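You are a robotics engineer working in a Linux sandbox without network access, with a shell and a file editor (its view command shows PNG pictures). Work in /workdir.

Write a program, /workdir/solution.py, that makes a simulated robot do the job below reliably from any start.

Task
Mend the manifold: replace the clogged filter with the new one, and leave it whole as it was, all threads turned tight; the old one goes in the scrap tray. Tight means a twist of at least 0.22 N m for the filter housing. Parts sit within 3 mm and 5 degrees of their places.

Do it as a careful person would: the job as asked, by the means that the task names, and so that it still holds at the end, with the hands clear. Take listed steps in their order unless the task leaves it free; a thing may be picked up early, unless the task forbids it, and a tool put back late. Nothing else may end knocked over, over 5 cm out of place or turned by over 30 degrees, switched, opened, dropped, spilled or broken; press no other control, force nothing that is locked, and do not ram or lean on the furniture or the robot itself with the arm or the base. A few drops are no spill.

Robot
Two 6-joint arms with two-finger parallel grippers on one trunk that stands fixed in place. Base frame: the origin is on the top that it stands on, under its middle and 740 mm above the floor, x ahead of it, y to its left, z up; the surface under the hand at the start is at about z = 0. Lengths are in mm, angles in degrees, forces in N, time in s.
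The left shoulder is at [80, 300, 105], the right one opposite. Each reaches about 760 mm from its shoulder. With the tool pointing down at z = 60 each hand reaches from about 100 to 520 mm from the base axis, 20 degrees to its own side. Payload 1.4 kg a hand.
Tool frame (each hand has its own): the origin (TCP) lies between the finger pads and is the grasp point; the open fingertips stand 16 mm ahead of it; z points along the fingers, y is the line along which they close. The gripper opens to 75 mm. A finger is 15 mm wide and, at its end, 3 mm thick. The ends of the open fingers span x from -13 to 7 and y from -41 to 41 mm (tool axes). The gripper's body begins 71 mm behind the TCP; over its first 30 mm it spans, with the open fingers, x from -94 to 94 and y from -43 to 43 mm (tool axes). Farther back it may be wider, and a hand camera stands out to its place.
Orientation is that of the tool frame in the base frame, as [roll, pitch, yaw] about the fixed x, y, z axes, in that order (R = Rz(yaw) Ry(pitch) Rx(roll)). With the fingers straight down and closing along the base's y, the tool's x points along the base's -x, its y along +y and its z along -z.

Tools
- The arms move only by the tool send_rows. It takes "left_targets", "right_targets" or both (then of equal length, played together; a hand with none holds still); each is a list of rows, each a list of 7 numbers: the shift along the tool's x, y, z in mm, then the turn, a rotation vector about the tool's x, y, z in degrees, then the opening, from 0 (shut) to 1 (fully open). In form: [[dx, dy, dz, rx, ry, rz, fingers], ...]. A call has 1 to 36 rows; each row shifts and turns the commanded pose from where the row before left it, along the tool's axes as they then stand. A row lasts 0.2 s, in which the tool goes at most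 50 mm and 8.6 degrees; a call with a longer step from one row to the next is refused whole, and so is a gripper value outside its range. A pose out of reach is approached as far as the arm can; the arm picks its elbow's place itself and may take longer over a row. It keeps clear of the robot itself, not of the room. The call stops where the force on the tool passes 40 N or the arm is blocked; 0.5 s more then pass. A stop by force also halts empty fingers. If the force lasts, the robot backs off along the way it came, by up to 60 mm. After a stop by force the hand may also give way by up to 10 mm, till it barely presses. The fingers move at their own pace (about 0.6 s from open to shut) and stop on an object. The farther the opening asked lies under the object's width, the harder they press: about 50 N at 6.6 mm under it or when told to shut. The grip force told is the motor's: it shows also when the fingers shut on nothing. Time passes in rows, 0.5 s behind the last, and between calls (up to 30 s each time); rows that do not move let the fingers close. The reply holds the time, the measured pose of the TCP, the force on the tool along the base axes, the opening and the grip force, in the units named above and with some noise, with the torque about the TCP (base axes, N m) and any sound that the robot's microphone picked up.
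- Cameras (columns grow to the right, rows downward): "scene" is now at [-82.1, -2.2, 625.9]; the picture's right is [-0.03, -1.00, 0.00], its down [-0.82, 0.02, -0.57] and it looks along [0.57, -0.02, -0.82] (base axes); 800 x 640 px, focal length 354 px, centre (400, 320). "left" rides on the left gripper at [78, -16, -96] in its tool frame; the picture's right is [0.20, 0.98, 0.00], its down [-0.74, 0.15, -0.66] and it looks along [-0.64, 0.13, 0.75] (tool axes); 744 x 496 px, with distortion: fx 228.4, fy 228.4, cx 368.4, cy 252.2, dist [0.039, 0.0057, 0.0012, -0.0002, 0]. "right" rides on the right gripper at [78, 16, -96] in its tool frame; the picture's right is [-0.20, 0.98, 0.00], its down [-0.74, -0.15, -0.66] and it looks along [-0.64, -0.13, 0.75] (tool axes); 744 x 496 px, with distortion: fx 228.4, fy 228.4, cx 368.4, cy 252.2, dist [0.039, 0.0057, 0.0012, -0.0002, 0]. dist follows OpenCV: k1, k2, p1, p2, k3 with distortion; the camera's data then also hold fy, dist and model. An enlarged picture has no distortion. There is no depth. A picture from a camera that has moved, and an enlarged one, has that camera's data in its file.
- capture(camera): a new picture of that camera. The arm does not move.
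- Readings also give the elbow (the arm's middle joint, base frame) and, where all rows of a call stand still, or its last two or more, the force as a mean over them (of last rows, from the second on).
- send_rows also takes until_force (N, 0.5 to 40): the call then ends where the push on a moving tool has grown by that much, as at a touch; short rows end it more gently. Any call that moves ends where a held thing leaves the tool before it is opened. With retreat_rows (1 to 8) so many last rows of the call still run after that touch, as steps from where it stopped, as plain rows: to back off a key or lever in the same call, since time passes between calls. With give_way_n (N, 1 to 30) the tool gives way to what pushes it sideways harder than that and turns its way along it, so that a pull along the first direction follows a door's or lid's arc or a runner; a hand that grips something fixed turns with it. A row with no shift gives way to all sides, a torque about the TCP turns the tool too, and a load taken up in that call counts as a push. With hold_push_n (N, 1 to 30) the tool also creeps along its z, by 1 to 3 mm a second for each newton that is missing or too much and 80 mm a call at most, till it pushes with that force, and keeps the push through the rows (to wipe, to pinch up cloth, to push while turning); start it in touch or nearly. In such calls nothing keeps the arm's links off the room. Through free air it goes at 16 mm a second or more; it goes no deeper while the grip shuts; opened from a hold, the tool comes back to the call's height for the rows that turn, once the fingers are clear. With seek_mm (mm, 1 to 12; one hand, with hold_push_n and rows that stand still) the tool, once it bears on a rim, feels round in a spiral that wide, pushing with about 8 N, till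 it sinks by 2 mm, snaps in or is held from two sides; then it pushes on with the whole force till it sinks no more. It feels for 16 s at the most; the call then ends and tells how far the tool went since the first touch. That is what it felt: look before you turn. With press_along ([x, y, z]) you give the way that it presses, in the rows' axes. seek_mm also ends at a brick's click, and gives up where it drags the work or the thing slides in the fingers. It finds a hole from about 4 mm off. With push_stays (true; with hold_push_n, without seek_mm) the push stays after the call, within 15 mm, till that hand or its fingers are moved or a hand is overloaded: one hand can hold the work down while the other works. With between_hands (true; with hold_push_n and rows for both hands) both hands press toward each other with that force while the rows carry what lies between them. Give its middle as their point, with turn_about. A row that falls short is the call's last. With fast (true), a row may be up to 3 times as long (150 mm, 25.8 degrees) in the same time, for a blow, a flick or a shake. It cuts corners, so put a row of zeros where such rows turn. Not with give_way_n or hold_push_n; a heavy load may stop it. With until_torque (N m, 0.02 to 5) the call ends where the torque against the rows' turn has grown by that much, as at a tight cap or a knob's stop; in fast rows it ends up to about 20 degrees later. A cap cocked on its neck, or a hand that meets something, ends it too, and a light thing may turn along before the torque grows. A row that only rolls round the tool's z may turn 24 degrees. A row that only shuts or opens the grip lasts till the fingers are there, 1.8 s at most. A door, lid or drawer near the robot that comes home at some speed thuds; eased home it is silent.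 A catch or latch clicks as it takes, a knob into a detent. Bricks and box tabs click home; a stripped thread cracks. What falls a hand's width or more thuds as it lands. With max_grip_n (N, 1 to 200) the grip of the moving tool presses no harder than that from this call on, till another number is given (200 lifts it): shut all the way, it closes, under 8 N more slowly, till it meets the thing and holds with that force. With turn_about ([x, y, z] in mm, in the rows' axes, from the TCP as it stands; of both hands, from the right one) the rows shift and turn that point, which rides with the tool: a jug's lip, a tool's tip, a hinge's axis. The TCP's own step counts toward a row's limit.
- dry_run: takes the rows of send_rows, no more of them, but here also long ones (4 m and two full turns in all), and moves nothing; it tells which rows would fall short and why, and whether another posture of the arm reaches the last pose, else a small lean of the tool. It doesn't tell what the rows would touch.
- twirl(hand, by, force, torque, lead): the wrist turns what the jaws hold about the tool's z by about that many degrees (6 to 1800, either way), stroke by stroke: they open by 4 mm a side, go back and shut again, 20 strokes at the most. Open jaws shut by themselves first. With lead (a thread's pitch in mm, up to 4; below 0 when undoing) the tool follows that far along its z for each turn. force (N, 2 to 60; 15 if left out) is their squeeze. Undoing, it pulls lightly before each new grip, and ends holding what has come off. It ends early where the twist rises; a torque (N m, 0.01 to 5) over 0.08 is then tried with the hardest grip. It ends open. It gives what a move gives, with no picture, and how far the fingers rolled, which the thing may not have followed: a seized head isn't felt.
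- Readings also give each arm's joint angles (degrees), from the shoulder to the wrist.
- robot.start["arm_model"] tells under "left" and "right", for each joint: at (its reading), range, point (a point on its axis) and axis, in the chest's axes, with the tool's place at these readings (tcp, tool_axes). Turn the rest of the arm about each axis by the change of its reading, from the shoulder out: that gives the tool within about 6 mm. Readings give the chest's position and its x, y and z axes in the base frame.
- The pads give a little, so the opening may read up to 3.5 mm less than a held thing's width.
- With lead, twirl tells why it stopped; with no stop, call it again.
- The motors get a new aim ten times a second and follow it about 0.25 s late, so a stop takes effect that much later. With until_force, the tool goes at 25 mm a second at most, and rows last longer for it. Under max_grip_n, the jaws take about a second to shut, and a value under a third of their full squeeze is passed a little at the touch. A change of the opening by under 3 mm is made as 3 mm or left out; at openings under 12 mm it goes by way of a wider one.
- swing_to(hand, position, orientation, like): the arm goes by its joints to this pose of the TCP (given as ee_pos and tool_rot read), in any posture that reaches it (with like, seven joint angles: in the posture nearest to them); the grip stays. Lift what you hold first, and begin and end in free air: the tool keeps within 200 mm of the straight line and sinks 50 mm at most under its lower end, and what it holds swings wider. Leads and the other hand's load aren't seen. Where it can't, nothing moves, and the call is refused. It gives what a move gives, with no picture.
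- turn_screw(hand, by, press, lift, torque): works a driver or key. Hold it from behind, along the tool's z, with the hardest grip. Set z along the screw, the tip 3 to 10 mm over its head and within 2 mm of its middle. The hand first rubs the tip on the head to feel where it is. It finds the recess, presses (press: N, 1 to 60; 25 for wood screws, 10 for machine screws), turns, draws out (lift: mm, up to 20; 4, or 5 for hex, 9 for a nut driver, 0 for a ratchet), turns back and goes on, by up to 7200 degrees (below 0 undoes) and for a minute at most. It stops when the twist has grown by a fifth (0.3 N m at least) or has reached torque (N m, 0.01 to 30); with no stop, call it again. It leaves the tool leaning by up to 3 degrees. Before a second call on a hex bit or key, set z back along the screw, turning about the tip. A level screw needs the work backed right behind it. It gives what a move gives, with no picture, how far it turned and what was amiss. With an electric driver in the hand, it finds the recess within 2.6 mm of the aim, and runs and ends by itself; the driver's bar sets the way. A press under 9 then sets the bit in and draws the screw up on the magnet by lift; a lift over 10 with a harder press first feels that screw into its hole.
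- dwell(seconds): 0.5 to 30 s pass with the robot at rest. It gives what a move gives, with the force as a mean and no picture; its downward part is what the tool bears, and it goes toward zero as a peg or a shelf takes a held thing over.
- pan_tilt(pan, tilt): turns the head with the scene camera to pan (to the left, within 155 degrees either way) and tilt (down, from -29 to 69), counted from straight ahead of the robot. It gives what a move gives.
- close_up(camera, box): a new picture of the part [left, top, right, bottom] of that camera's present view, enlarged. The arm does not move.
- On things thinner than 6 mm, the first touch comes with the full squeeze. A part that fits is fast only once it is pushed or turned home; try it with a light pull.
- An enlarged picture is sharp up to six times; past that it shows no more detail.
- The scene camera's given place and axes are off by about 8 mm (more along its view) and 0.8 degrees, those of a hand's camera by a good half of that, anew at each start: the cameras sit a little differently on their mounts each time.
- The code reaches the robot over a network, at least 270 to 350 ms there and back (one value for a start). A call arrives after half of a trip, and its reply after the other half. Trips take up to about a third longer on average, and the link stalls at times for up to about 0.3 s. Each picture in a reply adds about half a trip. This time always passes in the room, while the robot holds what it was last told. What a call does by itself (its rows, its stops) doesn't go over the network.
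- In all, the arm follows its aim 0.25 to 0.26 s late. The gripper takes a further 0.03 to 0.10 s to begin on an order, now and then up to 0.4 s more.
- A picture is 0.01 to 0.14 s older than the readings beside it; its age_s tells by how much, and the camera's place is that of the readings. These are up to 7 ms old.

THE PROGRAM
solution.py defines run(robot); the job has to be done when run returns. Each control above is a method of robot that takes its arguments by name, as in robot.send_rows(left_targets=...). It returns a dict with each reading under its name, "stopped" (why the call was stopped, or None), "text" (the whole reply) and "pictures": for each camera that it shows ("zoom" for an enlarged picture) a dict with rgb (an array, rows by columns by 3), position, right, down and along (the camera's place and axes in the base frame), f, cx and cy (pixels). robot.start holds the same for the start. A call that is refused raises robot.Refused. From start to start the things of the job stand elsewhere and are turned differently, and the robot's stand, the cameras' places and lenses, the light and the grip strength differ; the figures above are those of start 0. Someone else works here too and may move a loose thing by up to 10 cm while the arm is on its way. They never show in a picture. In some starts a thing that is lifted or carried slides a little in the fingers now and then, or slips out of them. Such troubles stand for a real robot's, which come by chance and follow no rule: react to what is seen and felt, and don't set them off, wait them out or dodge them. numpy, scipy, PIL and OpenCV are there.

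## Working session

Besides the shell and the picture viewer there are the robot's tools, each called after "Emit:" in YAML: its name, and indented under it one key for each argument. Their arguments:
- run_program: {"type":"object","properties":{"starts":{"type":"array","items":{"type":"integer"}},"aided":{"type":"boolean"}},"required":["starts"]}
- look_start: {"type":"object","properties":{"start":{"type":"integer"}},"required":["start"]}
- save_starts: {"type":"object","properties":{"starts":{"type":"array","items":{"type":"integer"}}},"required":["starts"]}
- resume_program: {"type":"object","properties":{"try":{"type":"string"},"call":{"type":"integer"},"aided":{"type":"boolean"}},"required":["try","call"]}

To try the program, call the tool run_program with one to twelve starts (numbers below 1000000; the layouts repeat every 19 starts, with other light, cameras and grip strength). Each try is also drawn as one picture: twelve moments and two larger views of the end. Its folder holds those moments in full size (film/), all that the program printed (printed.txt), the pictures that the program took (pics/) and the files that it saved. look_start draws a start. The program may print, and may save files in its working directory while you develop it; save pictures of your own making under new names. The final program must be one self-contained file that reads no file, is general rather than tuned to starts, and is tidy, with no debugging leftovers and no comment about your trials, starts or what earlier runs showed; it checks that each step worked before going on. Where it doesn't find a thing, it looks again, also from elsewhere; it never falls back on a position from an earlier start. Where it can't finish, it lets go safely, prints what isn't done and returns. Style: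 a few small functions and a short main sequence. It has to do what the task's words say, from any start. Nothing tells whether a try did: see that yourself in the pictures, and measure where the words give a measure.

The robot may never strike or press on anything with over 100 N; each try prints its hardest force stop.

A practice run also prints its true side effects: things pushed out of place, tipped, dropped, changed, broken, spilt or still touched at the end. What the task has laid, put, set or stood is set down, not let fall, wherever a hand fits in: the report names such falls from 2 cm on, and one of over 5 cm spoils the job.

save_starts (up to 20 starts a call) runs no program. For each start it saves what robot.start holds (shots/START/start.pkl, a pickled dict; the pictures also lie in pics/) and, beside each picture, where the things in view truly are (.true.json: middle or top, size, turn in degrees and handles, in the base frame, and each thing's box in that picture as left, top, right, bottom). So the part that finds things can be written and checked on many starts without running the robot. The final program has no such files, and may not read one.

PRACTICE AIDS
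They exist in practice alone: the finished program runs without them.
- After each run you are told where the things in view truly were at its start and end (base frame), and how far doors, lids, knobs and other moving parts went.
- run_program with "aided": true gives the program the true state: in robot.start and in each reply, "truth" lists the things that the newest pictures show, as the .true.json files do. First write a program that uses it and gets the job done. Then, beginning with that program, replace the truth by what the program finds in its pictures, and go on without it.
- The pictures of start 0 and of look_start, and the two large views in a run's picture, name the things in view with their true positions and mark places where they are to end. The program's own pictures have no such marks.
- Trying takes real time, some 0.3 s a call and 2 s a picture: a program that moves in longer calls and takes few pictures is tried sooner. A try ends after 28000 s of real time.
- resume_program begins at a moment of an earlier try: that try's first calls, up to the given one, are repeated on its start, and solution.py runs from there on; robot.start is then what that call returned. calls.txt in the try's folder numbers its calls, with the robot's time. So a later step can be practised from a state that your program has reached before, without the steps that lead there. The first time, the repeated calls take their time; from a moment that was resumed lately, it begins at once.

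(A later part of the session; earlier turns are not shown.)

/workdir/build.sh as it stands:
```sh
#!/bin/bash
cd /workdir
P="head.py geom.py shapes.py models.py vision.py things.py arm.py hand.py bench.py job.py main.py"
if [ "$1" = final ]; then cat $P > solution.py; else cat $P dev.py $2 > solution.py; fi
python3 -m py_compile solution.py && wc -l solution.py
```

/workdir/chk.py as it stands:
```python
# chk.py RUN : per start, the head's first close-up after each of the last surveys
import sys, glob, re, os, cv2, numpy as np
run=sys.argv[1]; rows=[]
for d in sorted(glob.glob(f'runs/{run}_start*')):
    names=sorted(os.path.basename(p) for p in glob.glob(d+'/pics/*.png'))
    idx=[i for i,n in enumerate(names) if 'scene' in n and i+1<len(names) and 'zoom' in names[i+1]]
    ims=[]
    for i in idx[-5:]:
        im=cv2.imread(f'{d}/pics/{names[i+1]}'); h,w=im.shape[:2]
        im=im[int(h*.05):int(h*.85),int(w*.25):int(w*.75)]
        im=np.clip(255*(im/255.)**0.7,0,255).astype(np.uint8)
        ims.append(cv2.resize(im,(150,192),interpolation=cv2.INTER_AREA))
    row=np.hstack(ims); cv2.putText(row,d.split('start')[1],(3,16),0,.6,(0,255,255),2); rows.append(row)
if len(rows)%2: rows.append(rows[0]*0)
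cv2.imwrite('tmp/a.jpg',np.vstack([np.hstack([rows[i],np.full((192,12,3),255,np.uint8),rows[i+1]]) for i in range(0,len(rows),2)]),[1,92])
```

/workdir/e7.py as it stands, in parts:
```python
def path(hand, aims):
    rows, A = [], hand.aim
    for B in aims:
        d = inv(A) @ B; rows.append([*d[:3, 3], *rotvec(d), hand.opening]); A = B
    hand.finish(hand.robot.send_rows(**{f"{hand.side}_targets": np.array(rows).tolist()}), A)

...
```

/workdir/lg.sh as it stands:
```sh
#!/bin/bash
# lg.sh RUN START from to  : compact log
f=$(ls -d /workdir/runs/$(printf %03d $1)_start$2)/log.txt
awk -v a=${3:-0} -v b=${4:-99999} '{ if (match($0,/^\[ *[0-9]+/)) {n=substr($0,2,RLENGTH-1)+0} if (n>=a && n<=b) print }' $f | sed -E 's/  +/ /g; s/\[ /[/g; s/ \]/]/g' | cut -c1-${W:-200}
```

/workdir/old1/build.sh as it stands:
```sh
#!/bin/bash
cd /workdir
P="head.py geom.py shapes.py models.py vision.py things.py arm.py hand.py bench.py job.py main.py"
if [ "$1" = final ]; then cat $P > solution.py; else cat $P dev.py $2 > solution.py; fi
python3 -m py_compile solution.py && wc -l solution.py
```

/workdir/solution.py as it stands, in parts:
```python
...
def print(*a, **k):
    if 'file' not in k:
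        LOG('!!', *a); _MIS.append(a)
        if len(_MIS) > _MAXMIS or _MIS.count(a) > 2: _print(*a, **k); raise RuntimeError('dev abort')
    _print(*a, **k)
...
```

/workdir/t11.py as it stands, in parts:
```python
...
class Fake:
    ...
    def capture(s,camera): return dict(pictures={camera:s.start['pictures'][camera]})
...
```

```bash
cd /workdir && cat > probe2.py <<'EOF'
def run(robot):
    r = robot.start
    print({k[6:]: r[k] for k in r if k.startswith("right_") and "joint" not in k and "elbow" not in k}, r["stopped"])
    robot.capture(camera="right")
EOF
cp probe2.py solution.py; W=170 ./lg.sh 44 214 84 108 | grep -v "\] T " | head -30
```

```text
[84 200.5] unscrew/regrip/shut_on r [171.6 -76.1 119.8] e [0.6 -2.6 -1.6] [-0.6 -0.4 0.4] F [-0.5 -0.8 0.4] M [-21 -23 -4] w 49.6 59.8 
[85 204.0] set_aside/take/unscrew r [166.2 -77.4 119.2] e [-4.8 -3.9 -2.2] [-1.2 1.5 -2.4] F [0.3 0.4 0.5] M [-49 82 -13] w 48.9 55.1 
[86 205.3] take/unscrew/comes_free r [168.7 -76.3 130.4] e [2.5 1.1 -10.8] [-1.1 0.2 -0.1] F [0.7 0.4 -3.1] M [-2 -2 1] w 48.9 55.6 
[87 206.5] take/unscrew/comes_free r [166. -80.8 142.8] e [-0.2 -3.4 -8.4] [-1.7 0.5 -0.1] F [-0.7 0.1 -3.4] M [4 -2 5] w 48.9 55.7 
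[88 208.6] set_aside/take/reach r [168.7 -76.8 167.2] e [-2.5 -6.7 -10.7] [-2.7 1.4 0.4] F [1.6 -0.1 -2.5] M [-7 3 5] w 48.9 55.8 
[89 210.4] set_aside/take/reach r [172.4 -70.7 227.] e [-1.1 -3.9 -7.3] [-1.6 0.3 0.4] F [0. -0.4 -1.8] M [1 0 1] w 48.9 55.8 
[90 210.4] fit take/see_held/see housing q=0.73 d=5 [173.3 -68.1 212.5] moved [0.5 2.2 3.8] axis [-1.4 1.5 57.3]
[91 212.4] set_down/go_over/travel r [171.7 -70.8 242.5] e [-1.9 -4.1 -6.6] [-1.6 0.3 0.3] F [-0.9 -2.1 -4.8] M [3 1 8] w 48.9 55.6 
[92 214.4] set_down/go_over/travel r [340.1 -96.1 242.6] e [-5.7 -4.3 -6.5] [-1.3 1.7 0.5] F [-2.7 -1.9 -4.9] M [2 -3 4] w 48.9 55.4 
[93 216.5] set_down/go_over/travel r [340.3 -94.8 102.7] e [-5.4 -3. -6.9] [-1.4 2. 0.5] F [1.9 0.5 -1.] M [-3 3 3] w 48.9 55.8 
[94 216.5] fit set_down/see_held/see housing q=0.75 d=5 [342.6 -92.9 88.1] moved [-0. -0.1 -0.2] axis [2.7 1.9 57.2]
[95 218.5] set_aside/set_down/reach r [345.6 -92.8 83.5] e [-5.4 -4. -9.1] [-1.8 2.1 0.5] F [1.3 0.7 -0.5] M [-4 6 -2] w 48.9 55.6 
[96 219.6] set_aside/set_down/lower r [345.3 -92.6 80.8] e [-5.7 -3.8 -7.8] [-1.7 2.1 0.5] F [1.1 1.3 -1.2] M [-1 4 0] w 48.9 55.8 
[97 220.7] set_aside/set_down/lower r [345.3 -92.5 77.7] e [-5.7 -3.6 -6.9] [-1.7 1.9 0.5] F [2.3 1.3 -0.6] M [-4 1 6] w 48.9 55.4 
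[98 221.8] set_aside/set_down/lower r [345. -92.1 74.8] e [-6. -3.2 -5.8] [-1.5 1.7 0.6] F [0.3 1.3 -1.] M [-5 4 2] w 48.9 55.9 
[99 222.8] set_aside/set_down/lower r [345.5 -92. 72.5] e [-5.5 -3.1 -4.1] [-1.4 1.5 0.6] F [0.5 0.7 -0.7] M [-1 6 -1] w 48.9 55.9 
[100 223.9] set_aside/set_down/lower r [345.1 -92.6 68.8] e [-5.9 -3.6 -3.8] [-1.4 1.5 0.5] F [-0.2 0.2 -2.2] M [-3 3 1] w 48.9 55.9 
[101 225.1] set_aside/set_down/lower r [345.4 -91.9 66.7] e [-5.6 -2.9 -2.] [-1.2 1.2 0.5] F [1.1 -0.1 -0.2] M [-3 3 1] w 48.9 55.2 
[102 226.2] set_aside/set_down/lower r [345.2 -92.8 63.1] e [-5.8 -3.7 -1.6] [-1.2 1.3 0.5] F [0.6 -0.8 -1.9] M [-1 4 1] w 48.9 56.0 
[103 227.2] set_aside/set_down/lower r [345.7 -92.4 59.5] e [-5.3 -3.3 -1.2] [-1.2 1.2 0.5] F [-1.2 -0.6 0.8] M [-11 8 5] w 48.9 55.4 
[104 228.3] set_aside/set_down/lower r [346.2 -92.1 59.2] e [-4.8 -3. 2.5] [-1. 1.1 0.4] F [-0.5 0. 5.2] M [-20 24 -3] w 49.0 56.0 
[105 229.4] set_aside/set_down/lower r [347.4 -90.5 58.5] e [-3.6 -1.3 5.8] [-0.7 0.7 0.4] F [-0.9 0.2 5.2] M [-25 14 -2] w 48.9 55.5 
[106 230.5] set_aside/set_down/lower r [347.5 -90.7 58.5] e [-3.4 -1.6 0.8] [-0.7 0.7 0.4] F [-0.1 -0.2 1.1] M [-11 10 0] w 48.9 55.7 
[107 231.7] set_aside/set_down/open r [348. -90.7 59.2] e [-2.9 -1.6 1.5] [-0.6 0.6 0.4] F [0.1 -0.6 1.] M [-4 3 3] w 74.0 0.2 
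[108 233.2] set_aside/set_down r [348.7 -89. 96.7] e [-2.3 0.2 -6.] [-0.6 0.6 0.5] F [-0.2 -0.5 -1.4] M [1 -1 4] w 74.0 0.1 
[108 233.2] == survey ['old', 'stopper'] unsure None held [None, None]
```

Emit:
resume_program:
  try: "043_start214"
  call: 95

```text
start 214: the program ran to its end; ended at 233 s after 1 calls; force stops 0; side effects: spray bowl is still touched; picture: runs/045_start214/film.png
truly, at the start (base frame, mm): sprayer manifold middle [154.0, -64.0, 61.0], turned -65.0 degrees; new filter middle [293.0, -298.0, 44.0], turned 149.0 degrees; filter housing middle [154.0, -64.0, 104.0], turned -65.0 degrees; scrap tray inside top [260.0, 144.0, 4.0], turned -82.0 degrees; sprayer parts board middle [295.0, -353.0, 12.0], turned -97.0 degrees; scrap tray middle [260.0, 144.0, 15.0], turned -82.0 degrees; sprayer leaflet middle [494.0, 22.0, 133.0], turned -87.0 degrees
truly, at the end (base frame, mm): sprayer manifold middle [154.0, -65.0, 61.0], turned -65.0 degrees; new filter middle [293.0, -298.0, 44.0], turned 149.0 degrees; filter housing middle [153.0, -68.0, 111.0], turned 25.0 degrees; scrap tray inside top [260.0, 144.0, 4.0], turned -82.0 degrees; scrap tray middle [260.0, 144.0, 15.0], turned -82.0 degrees; sprayer parts board middle [295.0, -353.0, 12.0], turned -97.0 degrees; sprayer leaflet middle [494.0, 22.0, 133.0], turned -87.0 degrees
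{'ee_pos': [166.5, -79.8, 119.4], 'tool_rot': [179.8, 25.0, -54.8], 'force': [-2.6, -1.1, -0.5], 'moment': [-0.09, 0.02, -0.04], 'gripper_width': 48.4, 'finger_force': 57.9} None
```

Emit:
resume_program:
  try: "043_start214"
  call: 96

```text
start 214: the program ran to its end; ended at 234 s after 1 calls; force stops 0; side effects: spray bowl is still touched; picture: runs/046_start214/film.png
truly, at the start (base frame, mm): sprayer manifold middle [154.0, -64.0, 61.0], turned -65.0 degrees; new filter middle [293.0, -298.0, 44.0], turned 149.0 degrees; filter housing middle [154.0, -64.0, 104.0], turned -65.0 degrees; scrap tray inside top [260.0, 144.0, 4.0], turned -82.0 degrees; sprayer parts board middle [295.0, -353.0, 12.0], turned -97.0 degrees; scrap tray middle [260.0, 144.0, 15.0], turned -82.0 degrees; sprayer leaflet middle [494.0, 22.0, 133.0], turned -87.0 degrees
truly, at the end (base frame, mm): sprayer manifold middle [154.0, -65.0, 61.0], turned -65.0 degrees; new filter middle [293.0, -298.0, 44.0], turned 149.0 degrees; filter housing middle [151.0, -71.0, 128.0], turned 25.0 degrees; scrap tray inside top [260.0, 144.0, 4.0], turned -82.0 degrees; scrap tray middle [260.0, 144.0, 15.0], turned -82.0 degrees; sprayer parts board middle [295.0, -353.0, 12.0], turned -97.0 degrees; sprayer leaflet middle [494.0, 22.0, 133.0], turned -87.0 degrees
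{'ee_pos': [164.9, -82.8, 136.2], 'tool_rot': [178.8, 24.5, -55.2], 'force': [-1.7, -0.2, -3.7], 'moment': [0.0, -0.02, 0.01], 'gripper_width': 48.4, 'finger_force': 57.9} None
```

Emit:
resume_program:
  try: "043_start214"
  call: 97

```text
start 214: the program ran to its end; ended at 237 s after 1 calls; force stops 0; side effects: spray bowl is still touched; picture: runs/047_start214/film.png
truly, at the start (base frame, mm): sprayer manifold middle [154.0, -64.0, 61.0], turned -65.0 degrees; new filter middle [293.0, -298.0, 44.0], turned 149.0 degrees; filter housing middle [154.0, -64.0, 104.0], turned -65.0 degrees; scrap tray inside top [260.0, 144.0, 4.0], turned -82.0 degrees; sprayer parts board middle [295.0, -353.0, 12.0], turned -97.0 degrees; scrap tray middle [260.0, 144.0, 15.0], turned -82.0 degrees; sprayer leaflet middle [494.0, 22.0, 133.0], turned -87.0 degrees
truly, at the end (base frame, mm): sprayer manifold middle [154.0, -65.0, 61.0], turned -65.0 degrees; new filter middle [293.0, -298.0, 44.0], turned 149.0 degrees; filter housing middle [154.0, -65.0, 110.0], turned -21.0 degrees; scrap tray inside top [260.0, 144.0, 4.0], turned -82.0 degrees; scrap tray middle [260.0, 144.0, 15.0], turned -82.0 degrees; sprayer leaflet middle [494.0, 22.0, 133.0], turned -87.0 degrees; sprayer parts board middle [295.0, -353.0, 12.0], turned -97.0 degrees
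{'ee_pos': [170.2, -75.5, 161.3], 'tool_rot': [-178.3, 23.5, -99.0], 'force': [-1.8, 1.2, -9.7], 'moment': [-0.01, -0.42, 0.04], 'gripper_width': 47.9, 'finger_force': 59.8} None
```

Emit:
resume_program:
  try: "043_start214"
  call: 99

```text
start 214: the program ran to its end; ended at 239 s after 1 calls; force stops 0; side effects: spray bowl is still touched; picture: runs/048_start214/film.png
truly, at the start (base frame, mm): sprayer manifold middle [154.0, -64.0, 61.0], turned -65.0 degrees; new filter middle [293.0, -298.0, 44.0], turned 149.0 degrees; filter housing middle [154.0, -64.0, 104.0], turned -65.0 degrees; scrap tray inside top [260.0, 144.0, 4.0], turned -82.0 degrees; sprayer parts board middle [295.0, -353.0, 12.0], turned -97.0 degrees; scrap tray middle [260.0, 144.0, 15.0], turned -82.0 degrees; sprayer leaflet middle [494.0, 22.0, 133.0], turned -87.0 degrees
truly, at the end (base frame, mm): sprayer manifold middle [154.0, -65.0, 61.0], turned -65.0 degrees; new filter middle [293.0, -298.0, 44.0], turned 149.0 degrees; filter housing middle [154.0, -65.0, 110.0], turned -22.0 degrees; scrap tray inside top [260.0, 144.0, 4.0], turned -82.0 degrees; scrap tray middle [260.0, 144.0, 15.0], turned -82.0 degrees; sprayer leaflet middle [494.0, 22.0, 133.0], turned -87.0 degrees; sprayer parts board middle [295.0, -353.0, 12.0], turned -97.0 degrees
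{'ee_pos': [170.4, -76.0, 161.5], 'tool_rot': [-178.7, 23.6, -100.3], 'force': [-1.8, 3.8, -13.5], 'moment': [-0.08, -0.59, 0.1], 'gripper_width': 47.9, 'finger_force': 59.8} None
```

Emit:
resume_program:
  try: "043_start220"
  call: 86

```text
start 220: the program ran to its end; ended at 210 s after 1 calls; force stops 0; side effects: spray bowl is still touched; picture: runs/049_start220/film.png
truly, at the start (base frame, mm): sprayer manifold middle [243.0, -4.0, 61.0], turned -100.0 degrees; new filter middle [312.0, -314.0, 44.0], turned -137.0 degrees; filter housing middle [243.0, -4.0, 104.0], turned -100.0 degrees; scrap tray inside top [326.0, 204.0, 4.0], turned -120.0 degrees; scrap tray middle [326.0, 204.0, 15.0], turned -120.0 degrees; sprayer parts board middle [276.0, -322.0, 12.0], turned -75.0 degrees; sprayer leaflet middle [556.0, -79.0, 133.0], turned -88.0 degrees
truly, at the end (base frame, mm): sprayer manifold middle [243.0, -4.0, 61.0], turned -100.0 degrees; new filter middle [312.0, -314.0, 44.0], turned -137.0 degrees; filter housing middle [243.0, -4.0, 110.0], turned -75.0 degrees; scrap tray inside top [326.0, 204.0, 4.0], turned -120.0 degrees; scrap tray middle [326.0, 204.0, 15.0], turned -120.0 degrees; sprayer leaflet middle [556.0, -79.0, 133.0], turned -88.0 degrees; sprayer parts board middle [276.0, -322.0, 12.0], turned -75.0 degrees
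{'ee_pos': [248.3, -9.0, 144.1], 'tool_rot': [-179.6, 27.6, -73.6], 'force': [-1.9, -2.3, -1.9], 'moment': [0.0, 0.14, 0.02], 'gripper_width': 49.7, 'finger_force': 0.1} None
```

Emit:
resume_program:
  try: "043_start220"
  call: 87

```text
start 220: the program ran to its end; ended at 212 s after 1 calls; force stops 0; side effects: spray bowl is still touched; picture: runs/050_start220/film.png
truly, at the start (base frame, mm): sprayer manifold middle [243.0, -4.0, 61.0], turned -100.0 degrees; new filter middle [312.0, -314.0, 44.0], turned -137.0 degrees; filter housing middle [243.0, -4.0, 104.0], turned -100.0 degrees; scrap tray inside top [326.0, 204.0, 4.0], turned -120.0 degrees; scrap tray middle [326.0, 204.0, 15.0], turned -120.0 degrees; sprayer parts board middle [276.0, -322.0, 12.0], turned -75.0 degrees; sprayer leaflet middle [556.0, -79.0, 133.0], turned -88.0 degrees
truly, at the end (base frame, mm): sprayer manifold middle [243.0, -4.0, 61.0], turned -100.0 degrees; new filter middle [312.0, -314.0, 44.0], turned -137.0 degrees; filter housing middle [243.0, -4.0, 110.0], turned -120.0 degrees; scrap tray inside top [326.0, 204.0, 4.0], turned -120.0 degrees; scrap tray middle [326.0, 204.0, 15.0], turned -120.0 degrees; sprayer leaflet middle [556.0, -79.0, 133.0], turned -88.0 degrees; sprayer parts board middle [276.0, -322.0, 12.0], turned -75.0 degrees
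{'ee_pos': [250.0, -9.0, 145.8], 'tool_rot': [-179.7, 24.2, -119.5], 'force': [0.0, 0.8, -13.0], 'moment': [0.26, -0.36, 0.09], 'gripper_width': 48.0, 'finger_force': 48.7} None
```

```bash
cd /workdir && python3 - <<'EOF'
import glob,os,cv2,numpy as np
d='runs/043_start213/pics/'
n=sorted(os.path.basename(p) for p in glob.glob(d+'*.png'))
i=[k for k,x in enumerate(n) if 'scene' in x]
print([n[k] for k in i])
k=i[5]; sel=n[k-3:k+6]; print(sel)
ims=[cv2.resize(cv2.imread(d+x),(400,290)) for x in sel]
for im,x in zip(ims,sel): cv2.putText(im,x,(4,18),0,.6,(0,255,255),2)
cv2.imwrite('tmp/a.jpg',np.vstack([np.hstack(ims[j:j+3]) for j in (0,3,6)]))
EOF
```

```text
['000_scene.png', '008_scene.png', '014_scene.png', '146_scene.png', '185_scene.png', '220_scene.png', '290_scene.png', '341_scene.png', '429_scene.png', '529_scene.png']
['207_zoom.png', '212_zoom.png', '213_zoom.png', '220_scene.png', '221_zoom.png', '222_zoom.png', '223_zoom.png', '224_zoom.png', '225_zoom.png']
```

View /workdir/tmp/a.jpg

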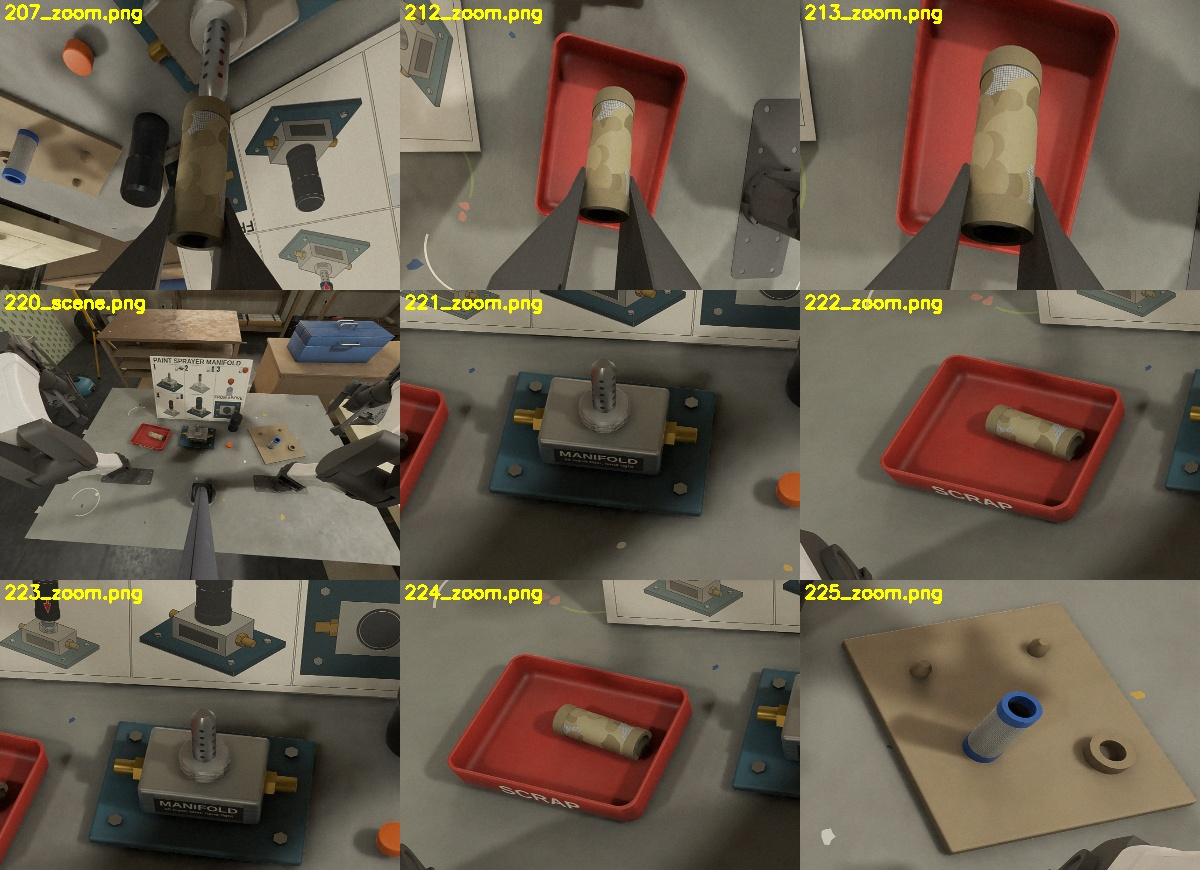

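```bash
cd /workdir && ./build.sh final && cmp solution.py data/sol039_final.py && echo same
```

```text
1276 solution.py
same
```

Emit:
run_program:
  starts: [224,225,226,227,228,229,230,231,232,233,234,235]
  aided: false

```text
start 224: the program ran to its end; ended at 860 s after 479 calls; force stops 0; side effects: none; picture: runs/051_start224/film.png
truly, at the start (base frame, mm): sprayer manifold middle [194.0, -83.0, 61.0], turned -90.0 degrees; new filter middle [312.0, -328.0, 44.0], turned 16.0 degrees; filter housing middle [194.0, -83.0, 104.0], turned -90.0 degrees; scrap tray inside top [335.0, 209.0, 4.0], turned -100.0 degrees; scrap tray middle [335.0, 209.0, 15.0], turned -100.0 degrees; sprayer parts board middle [255.0, -315.0, 12.0], turned -104.0 degrees; sprayer leaflet middle [551.0, -98.0, 133.0], turned -91.0 degrees
truly, at the end (base frame, mm): sprayer manifold middle [194.0, -83.0, 61.0], turned -90.0 degrees; filter housing middle [194.0, -83.0, 104.0], turned -100.0 degrees; clogged filter middle [337.0, 225.0, 17.0], turned 156.0 degrees; scrap tray inside top [335.0, 209.0, 4.0], turned -100.0 degrees; sprayer parts board middle [255.0, -315.0, 12.0], turned -104.0 degrees; scrap tray middle [335.0, 209.0, 15.0], turned -100.0 degrees
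Looking again: the old filter is not where it was.
The manifold is mended.

start 225: the program ran to its end; ended at 1000 s after 584 calls; force stops 0; side effects: none; picture: runs/051_start225/film.png
truly, at the start (base frame, mm): sprayer manifold middle [273.0, 22.0, 61.0], turned -73.0 degrees; new filter middle [372.0, -220.0, 13.0], turned -82.0 degrees; filter housing middle [273.0, 22.0, 104.0], turned -73.0 degrees; scrap tray inside top [244.0, 232.0, 4.0], turned -110.0 degrees; sprayer parts board middle [241.0, -273.0, 12.0], turned -84.0 degrees; scrap tray middle [244.0, 232.0, 15.0], turned -110.0 degrees; sprayer leaflet middle [523.0, 125.0, 133.0], turned -83.0 degrees
truly, at the end (base frame, mm): sprayer manifold middle [273.0, 22.0, 61.0], turned -73.0 degrees; filter housing middle [273.0, 22.0, 104.0], turned -89.0 degrees; clogged filter middle [242.0, 243.0, 17.0], turned -32.0 degrees; scrap tray inside top [244.0, 232.0, 4.0], turned -110.0 degrees; sprayer parts board middle [238.0, -274.0, 12.0], turned -84.0 degrees; scrap tray middle [244.0, 232.0, 15.0], turned -110.0 degrees; laser level switch middle [320.0, -820.0, 147.0], turned to -10.0 degrees (shut -10.0, open 10.0); laser level middle [320.0, -820.0, 95.0], turned 90.0 degrees; sprayer leaflet middle [523.0, 125.0, 133.0], turned -83.0 degrees
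truly, parts that move: pendulum lock turns from -10 (shut) to 10 (open) degrees: -10 at the start, -10 to -10 on the way, -10 at the end; laser level switch turns from -10 (shut) to 10 (open) degrees: -10 at the start, -10 to -10 on the way, -10 at the end
The manifold is mended.

start 226: the program ran to its end; ended at 831 s after 477 calls; force stops 0; side effects: none; picture: runs/051_start226/film.png
truly, at the start (base frame, mm): sprayer manifold middle [277.0, -17.0, 61.0], turned -101.0 degrees; new filter middle [346.0, -197.0, 44.0], turned 78.0 degrees; filter housing middle [277.0, -17.0, 104.0], turned -101.0 degrees; scrap tray inside top [221.0, 211.0, 4.0], turned -114.0 degrees; sprayer parts board middle [250.0, -243.0, 12.0], turned -88.0 degrees; sprayer leaflet middle [505.0, 123.0, 133.0], turned -83.0 degrees; scrap tray middle [221.0, 211.0, 15.0], turned -114.0 degrees
truly, at the end (base frame, mm): sprayer manifold middle [277.0, -17.0, 61.0], turned -101.0 degrees; filter housing middle [277.0, -17.0, 104.0], turned -81.0 degrees; clogged filter middle [231.0, 224.0, 17.0], turned 137.0 degrees; scrap tray inside top [221.0, 211.0, 4.0], turned -114.0 degrees; sprayer parts board middle [250.0, -243.0, 12.0], turned -88.0 degrees; scrap tray middle [221.0, 211.0, 15.0], turned -114.0 degrees; laser level switch middle [320.0, -820.0, 147.0], turned to -10.0 degrees (shut -10.0, open 10.0); laser level middle [320.0, -820.0, 95.0], turned 90.0 degrees; sprayer leaflet middle [505.0, 123.0, 133.0], turned -83.0 degrees
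truly, parts that move: laser level switch turns from -10 (shut) to 10 (open) degrees: -10 at the start, -10 to -10 on the way, -10 at the end; pendulum lock turns from -10 (shut) to 10 (open) degrees: -10 at the start, -10 to -10 on the way, -10 at the end
The manifold is mended.

start 227: the program ran to its end; ended at 853 s after 462 calls; force stops 0; side effects: none; picture: runs/051_start227/film.png
truly, at the start (base frame, mm): sprayer manifold middle [211.0, 31.0, 61.0], turned -76.0 degrees; new filter middle [250.0, -218.0, 44.0], turned -72.0 degrees; filter housing middle [211.0, 31.0, 104.0], turned -76.0 degrees; scrap tray inside top [263.0, 310.0, 4.0], turned -101.0 degrees; sprayer parts board middle [284.0, -277.0, 12.0], turned -101.0 degrees; scrap tray middle [263.0, 310.0, 15.0], turned -101.0 degrees; sprayer leaflet middle [522.0, 80.0, 133.0], turned -97.0 degrees
truly, at the end (base frame, mm): sprayer manifold middle [211.0, 31.0, 61.0], turned -75.0 degrees; filter housing middle [211.0, 31.0, 104.0], turned -69.0 degrees; clogged filter middle [256.0, 322.0, 17.0], turned 172.0 degrees; scrap tray inside top [263.0, 310.0, 4.0], turned -101.0 degrees; scrap tray middle [263.0, 310.0, 15.0], turned -101.0 degrees; sprayer parts board middle [284.0, -277.0, 12.0], turned -101.0 degrees; laser level switch middle [320.0, -820.0, 147.0], turned to -10.0 degrees (shut -10.0, open 10.0); laser level middle [320.0, -820.0, 95.0], turned 90.0 degrees
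truly, parts that move: laser level switch turns from -10 (shut) to 10 (open) degrees: -10 at the start, -10 to -10 on the way, -10 at the end
The manifold is mended.

start 228: the program ran to its end; ended at 811 s after 487 calls; force stops 0; side effects: none; picture: runs/051_start228/film.png
truly, at the start (base frame, mm): sprayer manifold middle [260.0, -93.0, 61.0], turned -114.0 degrees; new filter middle [286.0, -231.0, 44.0], turned -134.0 degrees; filter housing middle [260.0, -93.0, 104.0], turned -114.0 degrees; scrap tray inside top [282.0, 189.0, 4.0], turned -62.0 degrees; sprayer leaflet middle [502.0, -183.0, 133.0], turned -88.0 degrees; sprayer parts board middle [262.0, -326.0, 12.0], turned -80.0 degrees; scrap tray middle [282.0, 189.0, 15.0], turned -62.0 degrees
truly, at the end (base frame, mm): sprayer manifold middle [259.0, -94.0, 61.0], turned -115.0 degrees; filter housing middle [259.0, -94.0, 104.0], turned -81.0 degrees; clogged filter middle [287.0, 202.0, 17.0], turned 149.0 degrees; scrap tray inside top [282.0, 189.0, 4.0], turned -62.0 degrees; sprayer parts board middle [262.0, -326.0, 12.0], turned -80.0 degrees; scrap tray middle [282.0, 189.0, 15.0], turned -62.0 degrees; sprayer leaflet middle [502.0, -183.0, 133.0], turned -88.0 degrees
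The manifold is mended.

start 229: the program ran to its end; ended at 849 s after 490 calls; force stops 0; side effects: none; picture: runs/051_start229/film.png
truly, at the start (base frame, mm): sprayer manifold middle [285.0, 37.0, 61.0], turned -78.0 degrees; new filter middle [287.0, -186.0, 44.0], turned 151.0 degrees; filter housing middle [285.0, 37.0, 104.0], turned -78.0 degrees; scrap tray inside top [259.0, 319.0, 4.0], turned -61.0 degrees; sprayer parts board middle [273.0, -275.0, 12.0], turned -79.0 degrees; scrap tray middle [259.0, 319.0, 15.0], turned -61.0 degrees; sprayer leaflet middle [526.0, -34.0, 133.0], turned -89.0 degrees
truly, at the end (base frame, mm): sprayer manifold middle [285.0, 37.0, 61.0], turned -78.0 degrees; filter housing middle [285.0, 37.0, 104.0], turned -114.0 degrees; clogged filter middle [256.0, 315.0, 17.0], turned 14.0 degrees; scrap tray inside top [259.0, 319.0, 4.0], turned -61.0 degrees; scrap tray middle [259.0, 319.0, 15.0], turned -61.0 degrees; sprayer parts board middle [273.0, -275.0, 12.0], turned -79.0 degrees; laser level switch middle [320.0, -820.0, 147.0], turned to -10.0 degrees (shut -10.0, open 10.0); laser level middle [320.0, -820.0, 95.0], turned 90.0 degrees
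truly, parts that move: laser level switch turns from -10 (shut) to 10 (open) degrees: -10 at the start, -10 to -10 on the way, -10 at the end; pendulum lock turns from -10 (shut) to 10 (open) degrees: -10 at the start, -10 to -10 on the way, -10 at the end
The manifold is mended.

start 230: the program ran to its end; ended at 907 s after 481 calls; force stops 0; side effects: none; picture: runs/051_start230/film.png
truly, at the start (base frame, mm): sprayer manifold middle [337.0, 93.0, 61.0], turned -149.0 degrees; new filter middle [290.0, -265.0, 44.0], turned -154.0 degrees; filter housing middle [337.0, 93.0, 104.0], turned -149.0 degrees; scrap tray inside top [310.0, 329.0, 4.0], turned -66.0 degrees; scrap tray middle [310.0, 329.0, 15.0], turned -66.0 degrees; sprayer parts board middle [272.0, -213.0, 12.0], turned -105.0 degrees; sprayer leaflet middle [573.0, 110.0, 133.0], turned -96.0 degrees
truly, at the end (base frame, mm): sprayer manifold middle [337.0, 94.0, 61.0], turned -150.0 degrees; filter housing middle [337.0, 94.0, 104.0], turned -103.0 degrees; clogged filter middle [329.0, 342.0, 17.0], turned 13.0 degrees; scrap tray inside top [310.0, 329.0, 4.0], turned -66.0 degrees; scrap tray middle [310.0, 329.0, 15.0], turned -66.0 degrees; sprayer parts board middle [272.0, -213.0, 12.0], turned -105.0 degrees; laser level switch middle [370.0, -770.0, 147.0], turned to -10.0 degrees (shut -10.0, open 10.0); laser level middle [370.0, -770.0, 95.0], turned 90.0 degrees
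truly, parts that move: laser level switch turns from -10 (shut) to 10 (open) degrees: -10 at the start, -10 to -10 on the way, -10 at the end; pendulum lock turns from -10 (shut) to 10 (open) degrees: -10 at the start, -10 to -10 on the way, -10 at the end
The manifold is mended.

start 231: the program ran to its end; ended at 917 s after 494 calls; force stops 0; side effects: none; picture: runs/051_start231/film.png
truly, at the start (base frame, mm): sprayer manifold middle [326.0, -27.0, 61.0], turned -81.0 degrees; new filter middle [336.0, -238.0, 44.0], turned 118.0 degrees; filter housing middle [326.0, -27.0, 104.0], turned -81.0 degrees; scrap tray inside top [274.0, 265.0, 4.0], turned -79.0 degrees; sprayer parts board middle [318.0, -305.0, 12.0], turned -103.0 degrees; scrap tray middle [274.0, 265.0, 15.0], turned -79.0 degrees; sprayer leaflet middle [581.0, -23.0, 133.0], turned -83.0 degrees
truly, at the end (base frame, mm): sprayer manifold middle [326.0, -27.0, 61.0], turned -81.0 degrees; filter housing middle [326.0, -27.0, 104.0], turned -106.0 degrees; clogged filter middle [270.0, 260.0, 17.0], turned -4.0 degrees; scrap tray inside top [274.0, 265.0, 4.0], turned -79.0 degrees; sprayer parts board middle [318.0, -305.0, 12.0], turned -103.0 degrees; scrap tray middle [274.0, 265.0, 15.0], turned -79.0 degrees; laser level switch middle [370.0, -870.0, 147.0], turned to -10.0 degrees (shut -10.0, open 10.0)
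truly, parts that move: laser level switch turns from -10 (shut) to 10 (open) degrees: -10 at the start, -10 to -10 on the way, -10 at the end
The manifold is mended.

start 232: the program ran to its end; ended at 866 s after 462 calls; force stops 0; side effects: none; picture: runs/051_start232/film.png
truly, at the start (base frame, mm): sprayer manifold middle [270.0, 34.0, 61.0], turned -94.0 degrees; new filter middle [234.0, -292.0, 44.0], turned 39.0 degrees; filter housing middle [270.0, 34.0, 104.0], turned -94.0 degrees; scrap tray inside top [254.0, 243.0, 4.0], turned -102.0 degrees; sprayer parts board middle [267.0, -320.0, 12.0], turned -74.0 degrees; scrap tray middle [254.0, 243.0, 15.0], turned -102.0 degrees; sprayer leaflet middle [477.0, 36.0, 133.0], turned -91.0 degrees
truly, at the end (base frame, mm): sprayer manifold middle [270.0, 34.0, 61.0], turned -94.0 degrees; filter housing middle [270.0, 34.0, 104.0], turned -74.0 degrees; clogged filter middle [251.0, 231.0, 17.0], turned -1.0 degrees; scrap tray inside top [254.0, 243.0, 4.0], turned -102.0 degrees; sprayer parts board middle [267.0, -320.0, 12.0], turned -74.0 degrees; scrap tray middle [254.0, 243.0, 15.0], turned -102.0 degrees; laser level switch middle [270.0, -870.0, 147.0], turned to -10.0 degrees (shut -10.0, open 10.0); laser level middle [270.0, -870.0, 95.0], turned 90.0 degrees
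truly, parts that move: pendulum lock turns from -10 (shut) to 10 (open) degrees: -10 at the start, -10 to -10 on the way, -10 at the end; laser level switch turns from -10 (shut) to 10 (open) degrees: -10 at the start, -10 to -10 on the way, -10 at the end
The manifold is mended.

start 233: the program ran to its end; ended at 1199 s after 689 calls; force stops 0; side effects: none; picture: runs/051_start233/film.png
truly, at the start (base frame, mm): sprayer manifold middle [154.0, -64.0, 61.0], turned -65.0 degrees; new filter middle [293.0, -298.0, 44.0], turned 149.0 degrees; filter housing middle [154.0, -64.0, 104.0], turned -65.0 degrees; scrap tray inside top [260.0, 144.0, 4.0], turned -82.0 degrees; sprayer parts board middle [295.0, -353.0, 12.0], turned -97.0 degrees; scrap tray middle [260.0, 144.0, 15.0], turned -82.0 degrees; sprayer leaflet middle [494.0, 22.0, 133.0], turned -87.0 degrees
truly, at the end (base frame, mm): sprayer manifold middle [154.0, -65.0, 61.0], turned -65.0 degrees; filter housing middle [154.0, -65.0, 104.0], turned -117.0 degrees; clogged filter middle [265.0, 151.0, 17.0], turned -52.0 degrees; scrap tray inside top [260.0, 144.0, 4.0], turned -82.0 degrees; sprayer parts board middle [295.0, -353.0, 12.0], turned -97.0 degrees; scrap tray middle [260.0, 144.0, 15.0], turned -82.0 degrees
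Looking again: the stopper is not where it was.
Looking again: the housing is not where it was.
Looking again: nothing bore the housing where it was to be set down.
Looking again: nothing bore the housing where it was to be set down.
The manifold is mended.

start 234: the program ran to its end; ended at 921 s after 505 calls; force stops 0; side effects: none; picture: runs/051_start234/film.png
truly, at the start (base frame, mm): sprayer manifold middle [315.0, 9.0, 61.0], turned -133.0 degrees; new filter middle [296.0, -256.0, 44.0], turned 159.0 degrees; filter housing middle [315.0, 9.0, 104.0], turned -133.0 degrees; scrap tray inside top [378.0, 243.0, 4.0], turned -95.0 degrees; scrap tray middle [378.0, 243.0, 15.0], turned -95.0 degrees; sprayer parts board middle [308.0, -266.0, 12.0], turned -126.0 degrees; sprayer leaflet middle [587.0, -104.0, 133.0], turned -92.0 degrees
truly, at the end (base frame, mm): sprayer manifold middle [315.0, 9.0, 61.0], turned -133.0 degrees; filter housing middle [315.0, 9.0, 104.0], turned -177.0 degrees; clogged filter middle [375.0, 233.0, 17.0], turned -2.0 degrees; scrap tray inside top [378.0, 243.0, 4.0], turned -95.0 degrees; sprayer parts board middle [308.0, -266.0, 12.0], turned -126.0 degrees; scrap tray middle [378.0, 243.0, 15.0], turned -95.0 degrees
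The manifold is mended.

start 235: the program ran to its end; ended at 896 s after 480 calls; force stops 0; side effects: none; picture: runs/051_start235/film.png
truly, at the start (base frame, mm): sprayer manifold middle [187.0, 30.0, 61.0], turned -106.0 degrees; new filter middle [267.0, -147.0, 44.0], turned -99.0 degrees; filter housing middle [187.0, 30.0, 104.0], turned -106.0 degrees; scrap tray inside top [243.0, 359.0, 4.0], turned -95.0 degrees; scrap tray middle [243.0, 359.0, 15.0], turned -95.0 degrees; sprayer parts board middle [255.0, -215.0, 12.0], turned -72.0 degrees; sprayer leaflet middle [517.0, 56.0, 133.0], turned -96.0 degrees
truly, at the end (base frame, mm): sprayer manifold middle [187.0, 30.0, 61.0], turned -106.0 degrees; filter housing middle [187.0, 30.0, 104.0], turned -93.0 degrees; clogged filter middle [249.0, 351.0, 17.0], turned 22.0 degrees; scrap tray inside top [243.0, 359.0, 4.0], turned -95.0 degrees; scrap tray middle [243.0, 359.0, 15.0], turned -95.0 degrees; sprayer parts board middle [255.0, -215.0, 12.0], turned -72.0 degrees; laser level switch middle [320.0, -770.0, 147.0], turned to -10.0 degrees (shut -10.0, open 10.0); laser level middle [320.0, -770.0, 95.0], turned 90.0 degrees
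truly, parts that move: laser level switch turns from -10 (shut) to 10 (open) degrees: -10 at the start, -10 to -10 on the way, -10 at the end
The manifold is mended.
```

```bash
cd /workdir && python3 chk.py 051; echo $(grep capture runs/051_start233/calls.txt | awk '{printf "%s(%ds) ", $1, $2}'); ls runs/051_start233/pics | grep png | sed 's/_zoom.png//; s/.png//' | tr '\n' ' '
```

```text
7(9s) 109(259s) 147(318s) 184(380s) 242(456s) 255(480s) 343(610s) 425(733s) 451(773s) 478(814s) 502(853s) 590(977s) 687(1195s)
000_left 000_right 000_scene 001 003 004 007 008_scene 009 010 012 014 019 022 024 114 119 135_scene 136 137 138 139 144 146 149 154 155 159 176_scene 177 178 179 180 181 184 188 190 197 202 203 216_scene 217 218 219 220 221 222 226 229 231 239 243 244 251 272 274 277_scene 278 279 280 281 284 285 287 290_scene 291 292 293 294 297 298 300 302 310 314 315 323 327 336 339 342 346 350 356 361 368 377 379 382_scene 383 384 385 389 391 393 403 408 409 412 416 439 442 448 457 462 467_scene 468 469 472 494_scene 495 496 499 522_scene 523 524 527 546_scene 547 548 549 553 555 557 562 566 567 574 582 604 611 615 617 621 623 631 633 636_scene 637 638 642 644 646 733 736_scene 737 738 
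```

View /workdir/tmp/a.jpg

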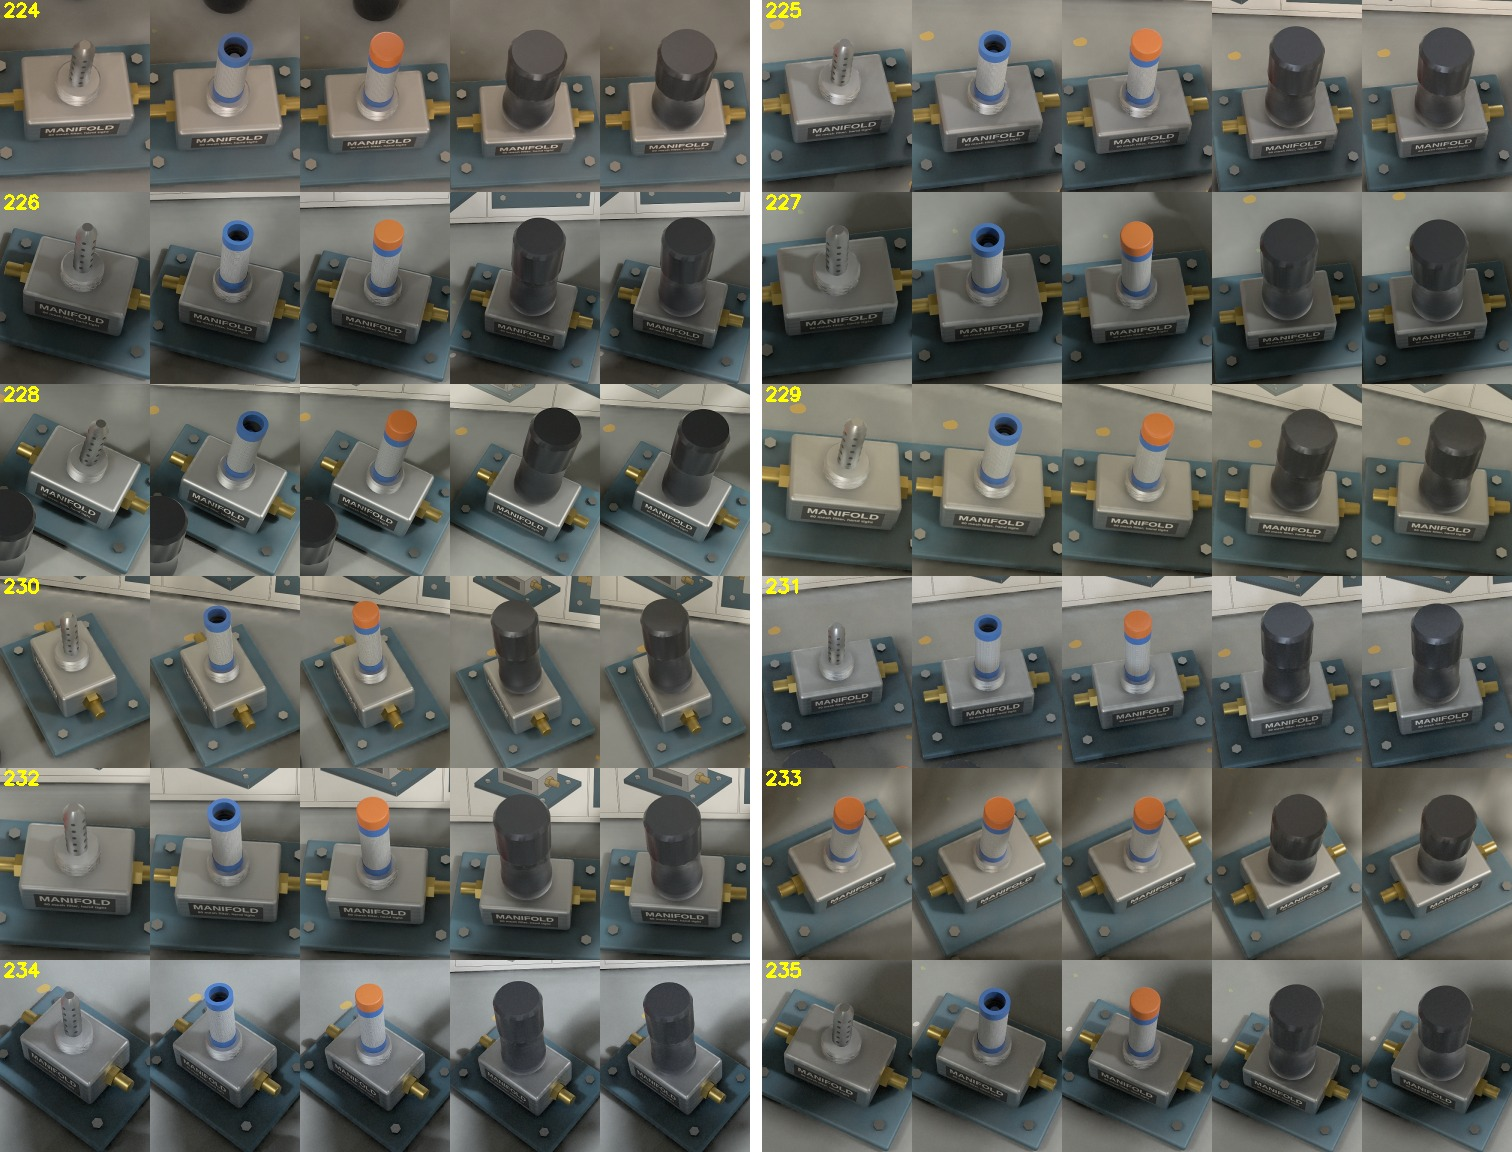

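View /workdir/runs/051_start233/film.png

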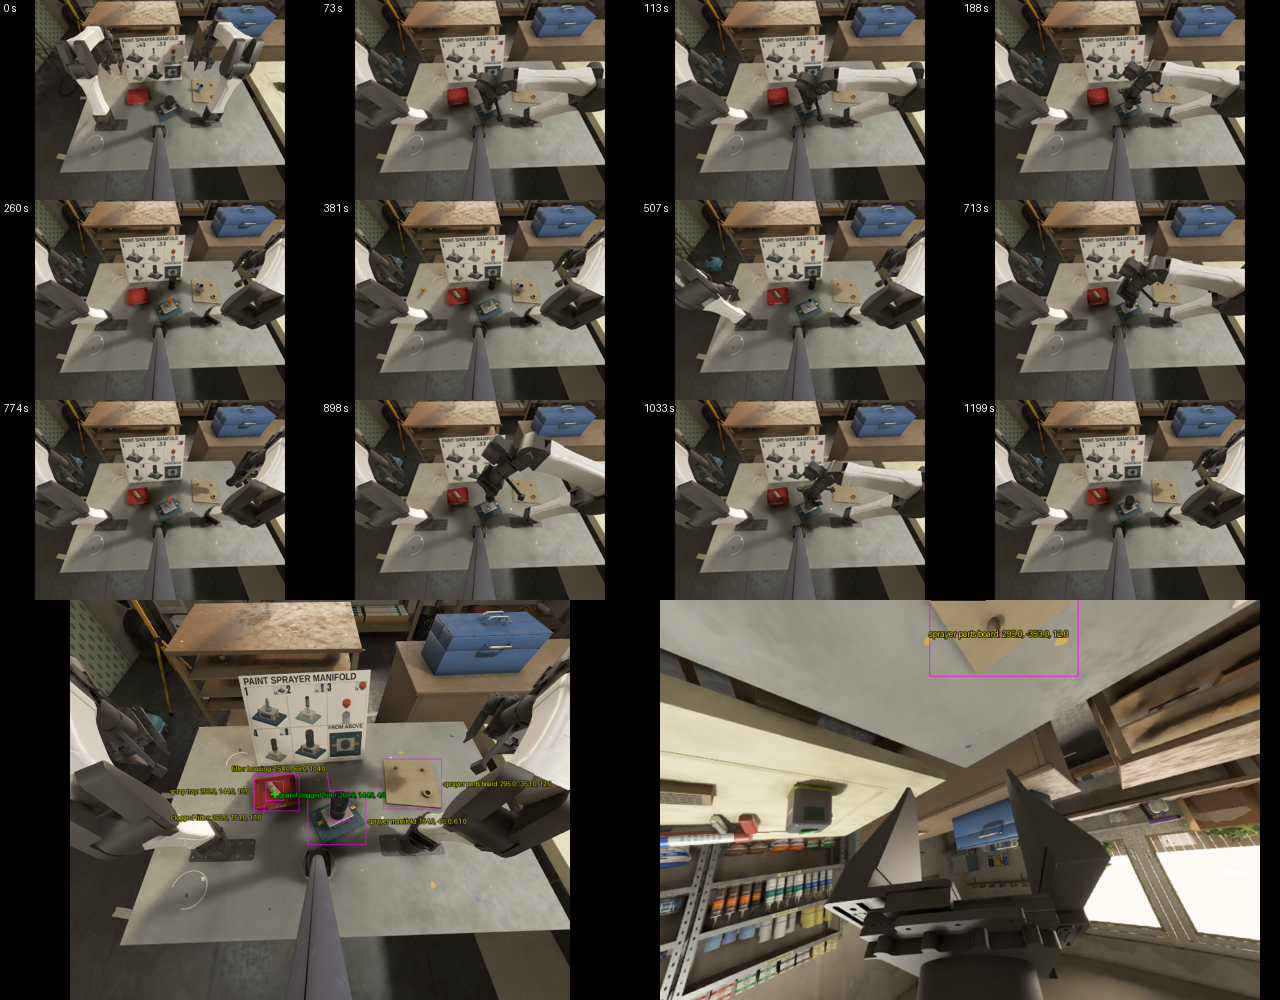

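```bash
cd /workdir && python3 - <<'EOF'
import cv2,numpy as np
d='runs/051_start233/pics/'
sel=['281','284','285','287','294','408','412','416','439','442','448','457','462','472','499','527']
ims=[cv2.resize(cv2.imread(d+x+'_zoom.png'),(390,260)) for x in sel]
for im,x in zip(ims,sel): cv2.putText(im,x,(4,18),0,.6,(0,255,255),2)
cv2.imwrite('tmp/a.jpg',np.vstack([np.hstack(ims[j:j+4]) for j in (0,4,8,12)]))
EOF
sed -n 368,430p runs/051_start233/calls.txt | awk '{printf "%s:%d%s ", $1, $2, substr($4,1,2)}'
```

```text
368:644cl 369:646cl 370:649se 371:650se 372:650cl 373:652se 374:654se 375:655se 376:655cl 377:657se 378:658se 379:659se 380:660se 381:662se 382:663se 383:664se 384:665se 385:666se 386:667se 387:668se 388:669se 389:670se 390:671se 391:672se 392:673se 393:675se 394:676se 395:677se 396:678se 397:679se 398:679cl 399:682se 400:683se 401:683cl 402:685se 403:686se 404:687se 405:688se 406:690se 407:690cl 408:692se 409:693se 410:694se 411:695se 412:696se 413:697se 414:699se 415:700se 416:700cl 417:712se 418:713se 419:715se 420:715cl 421:726se 422:730se 423:732se 424:733sw 425:733ca 426:734cl 427:736cl 428:741se 429:742se 430:743cl 
```

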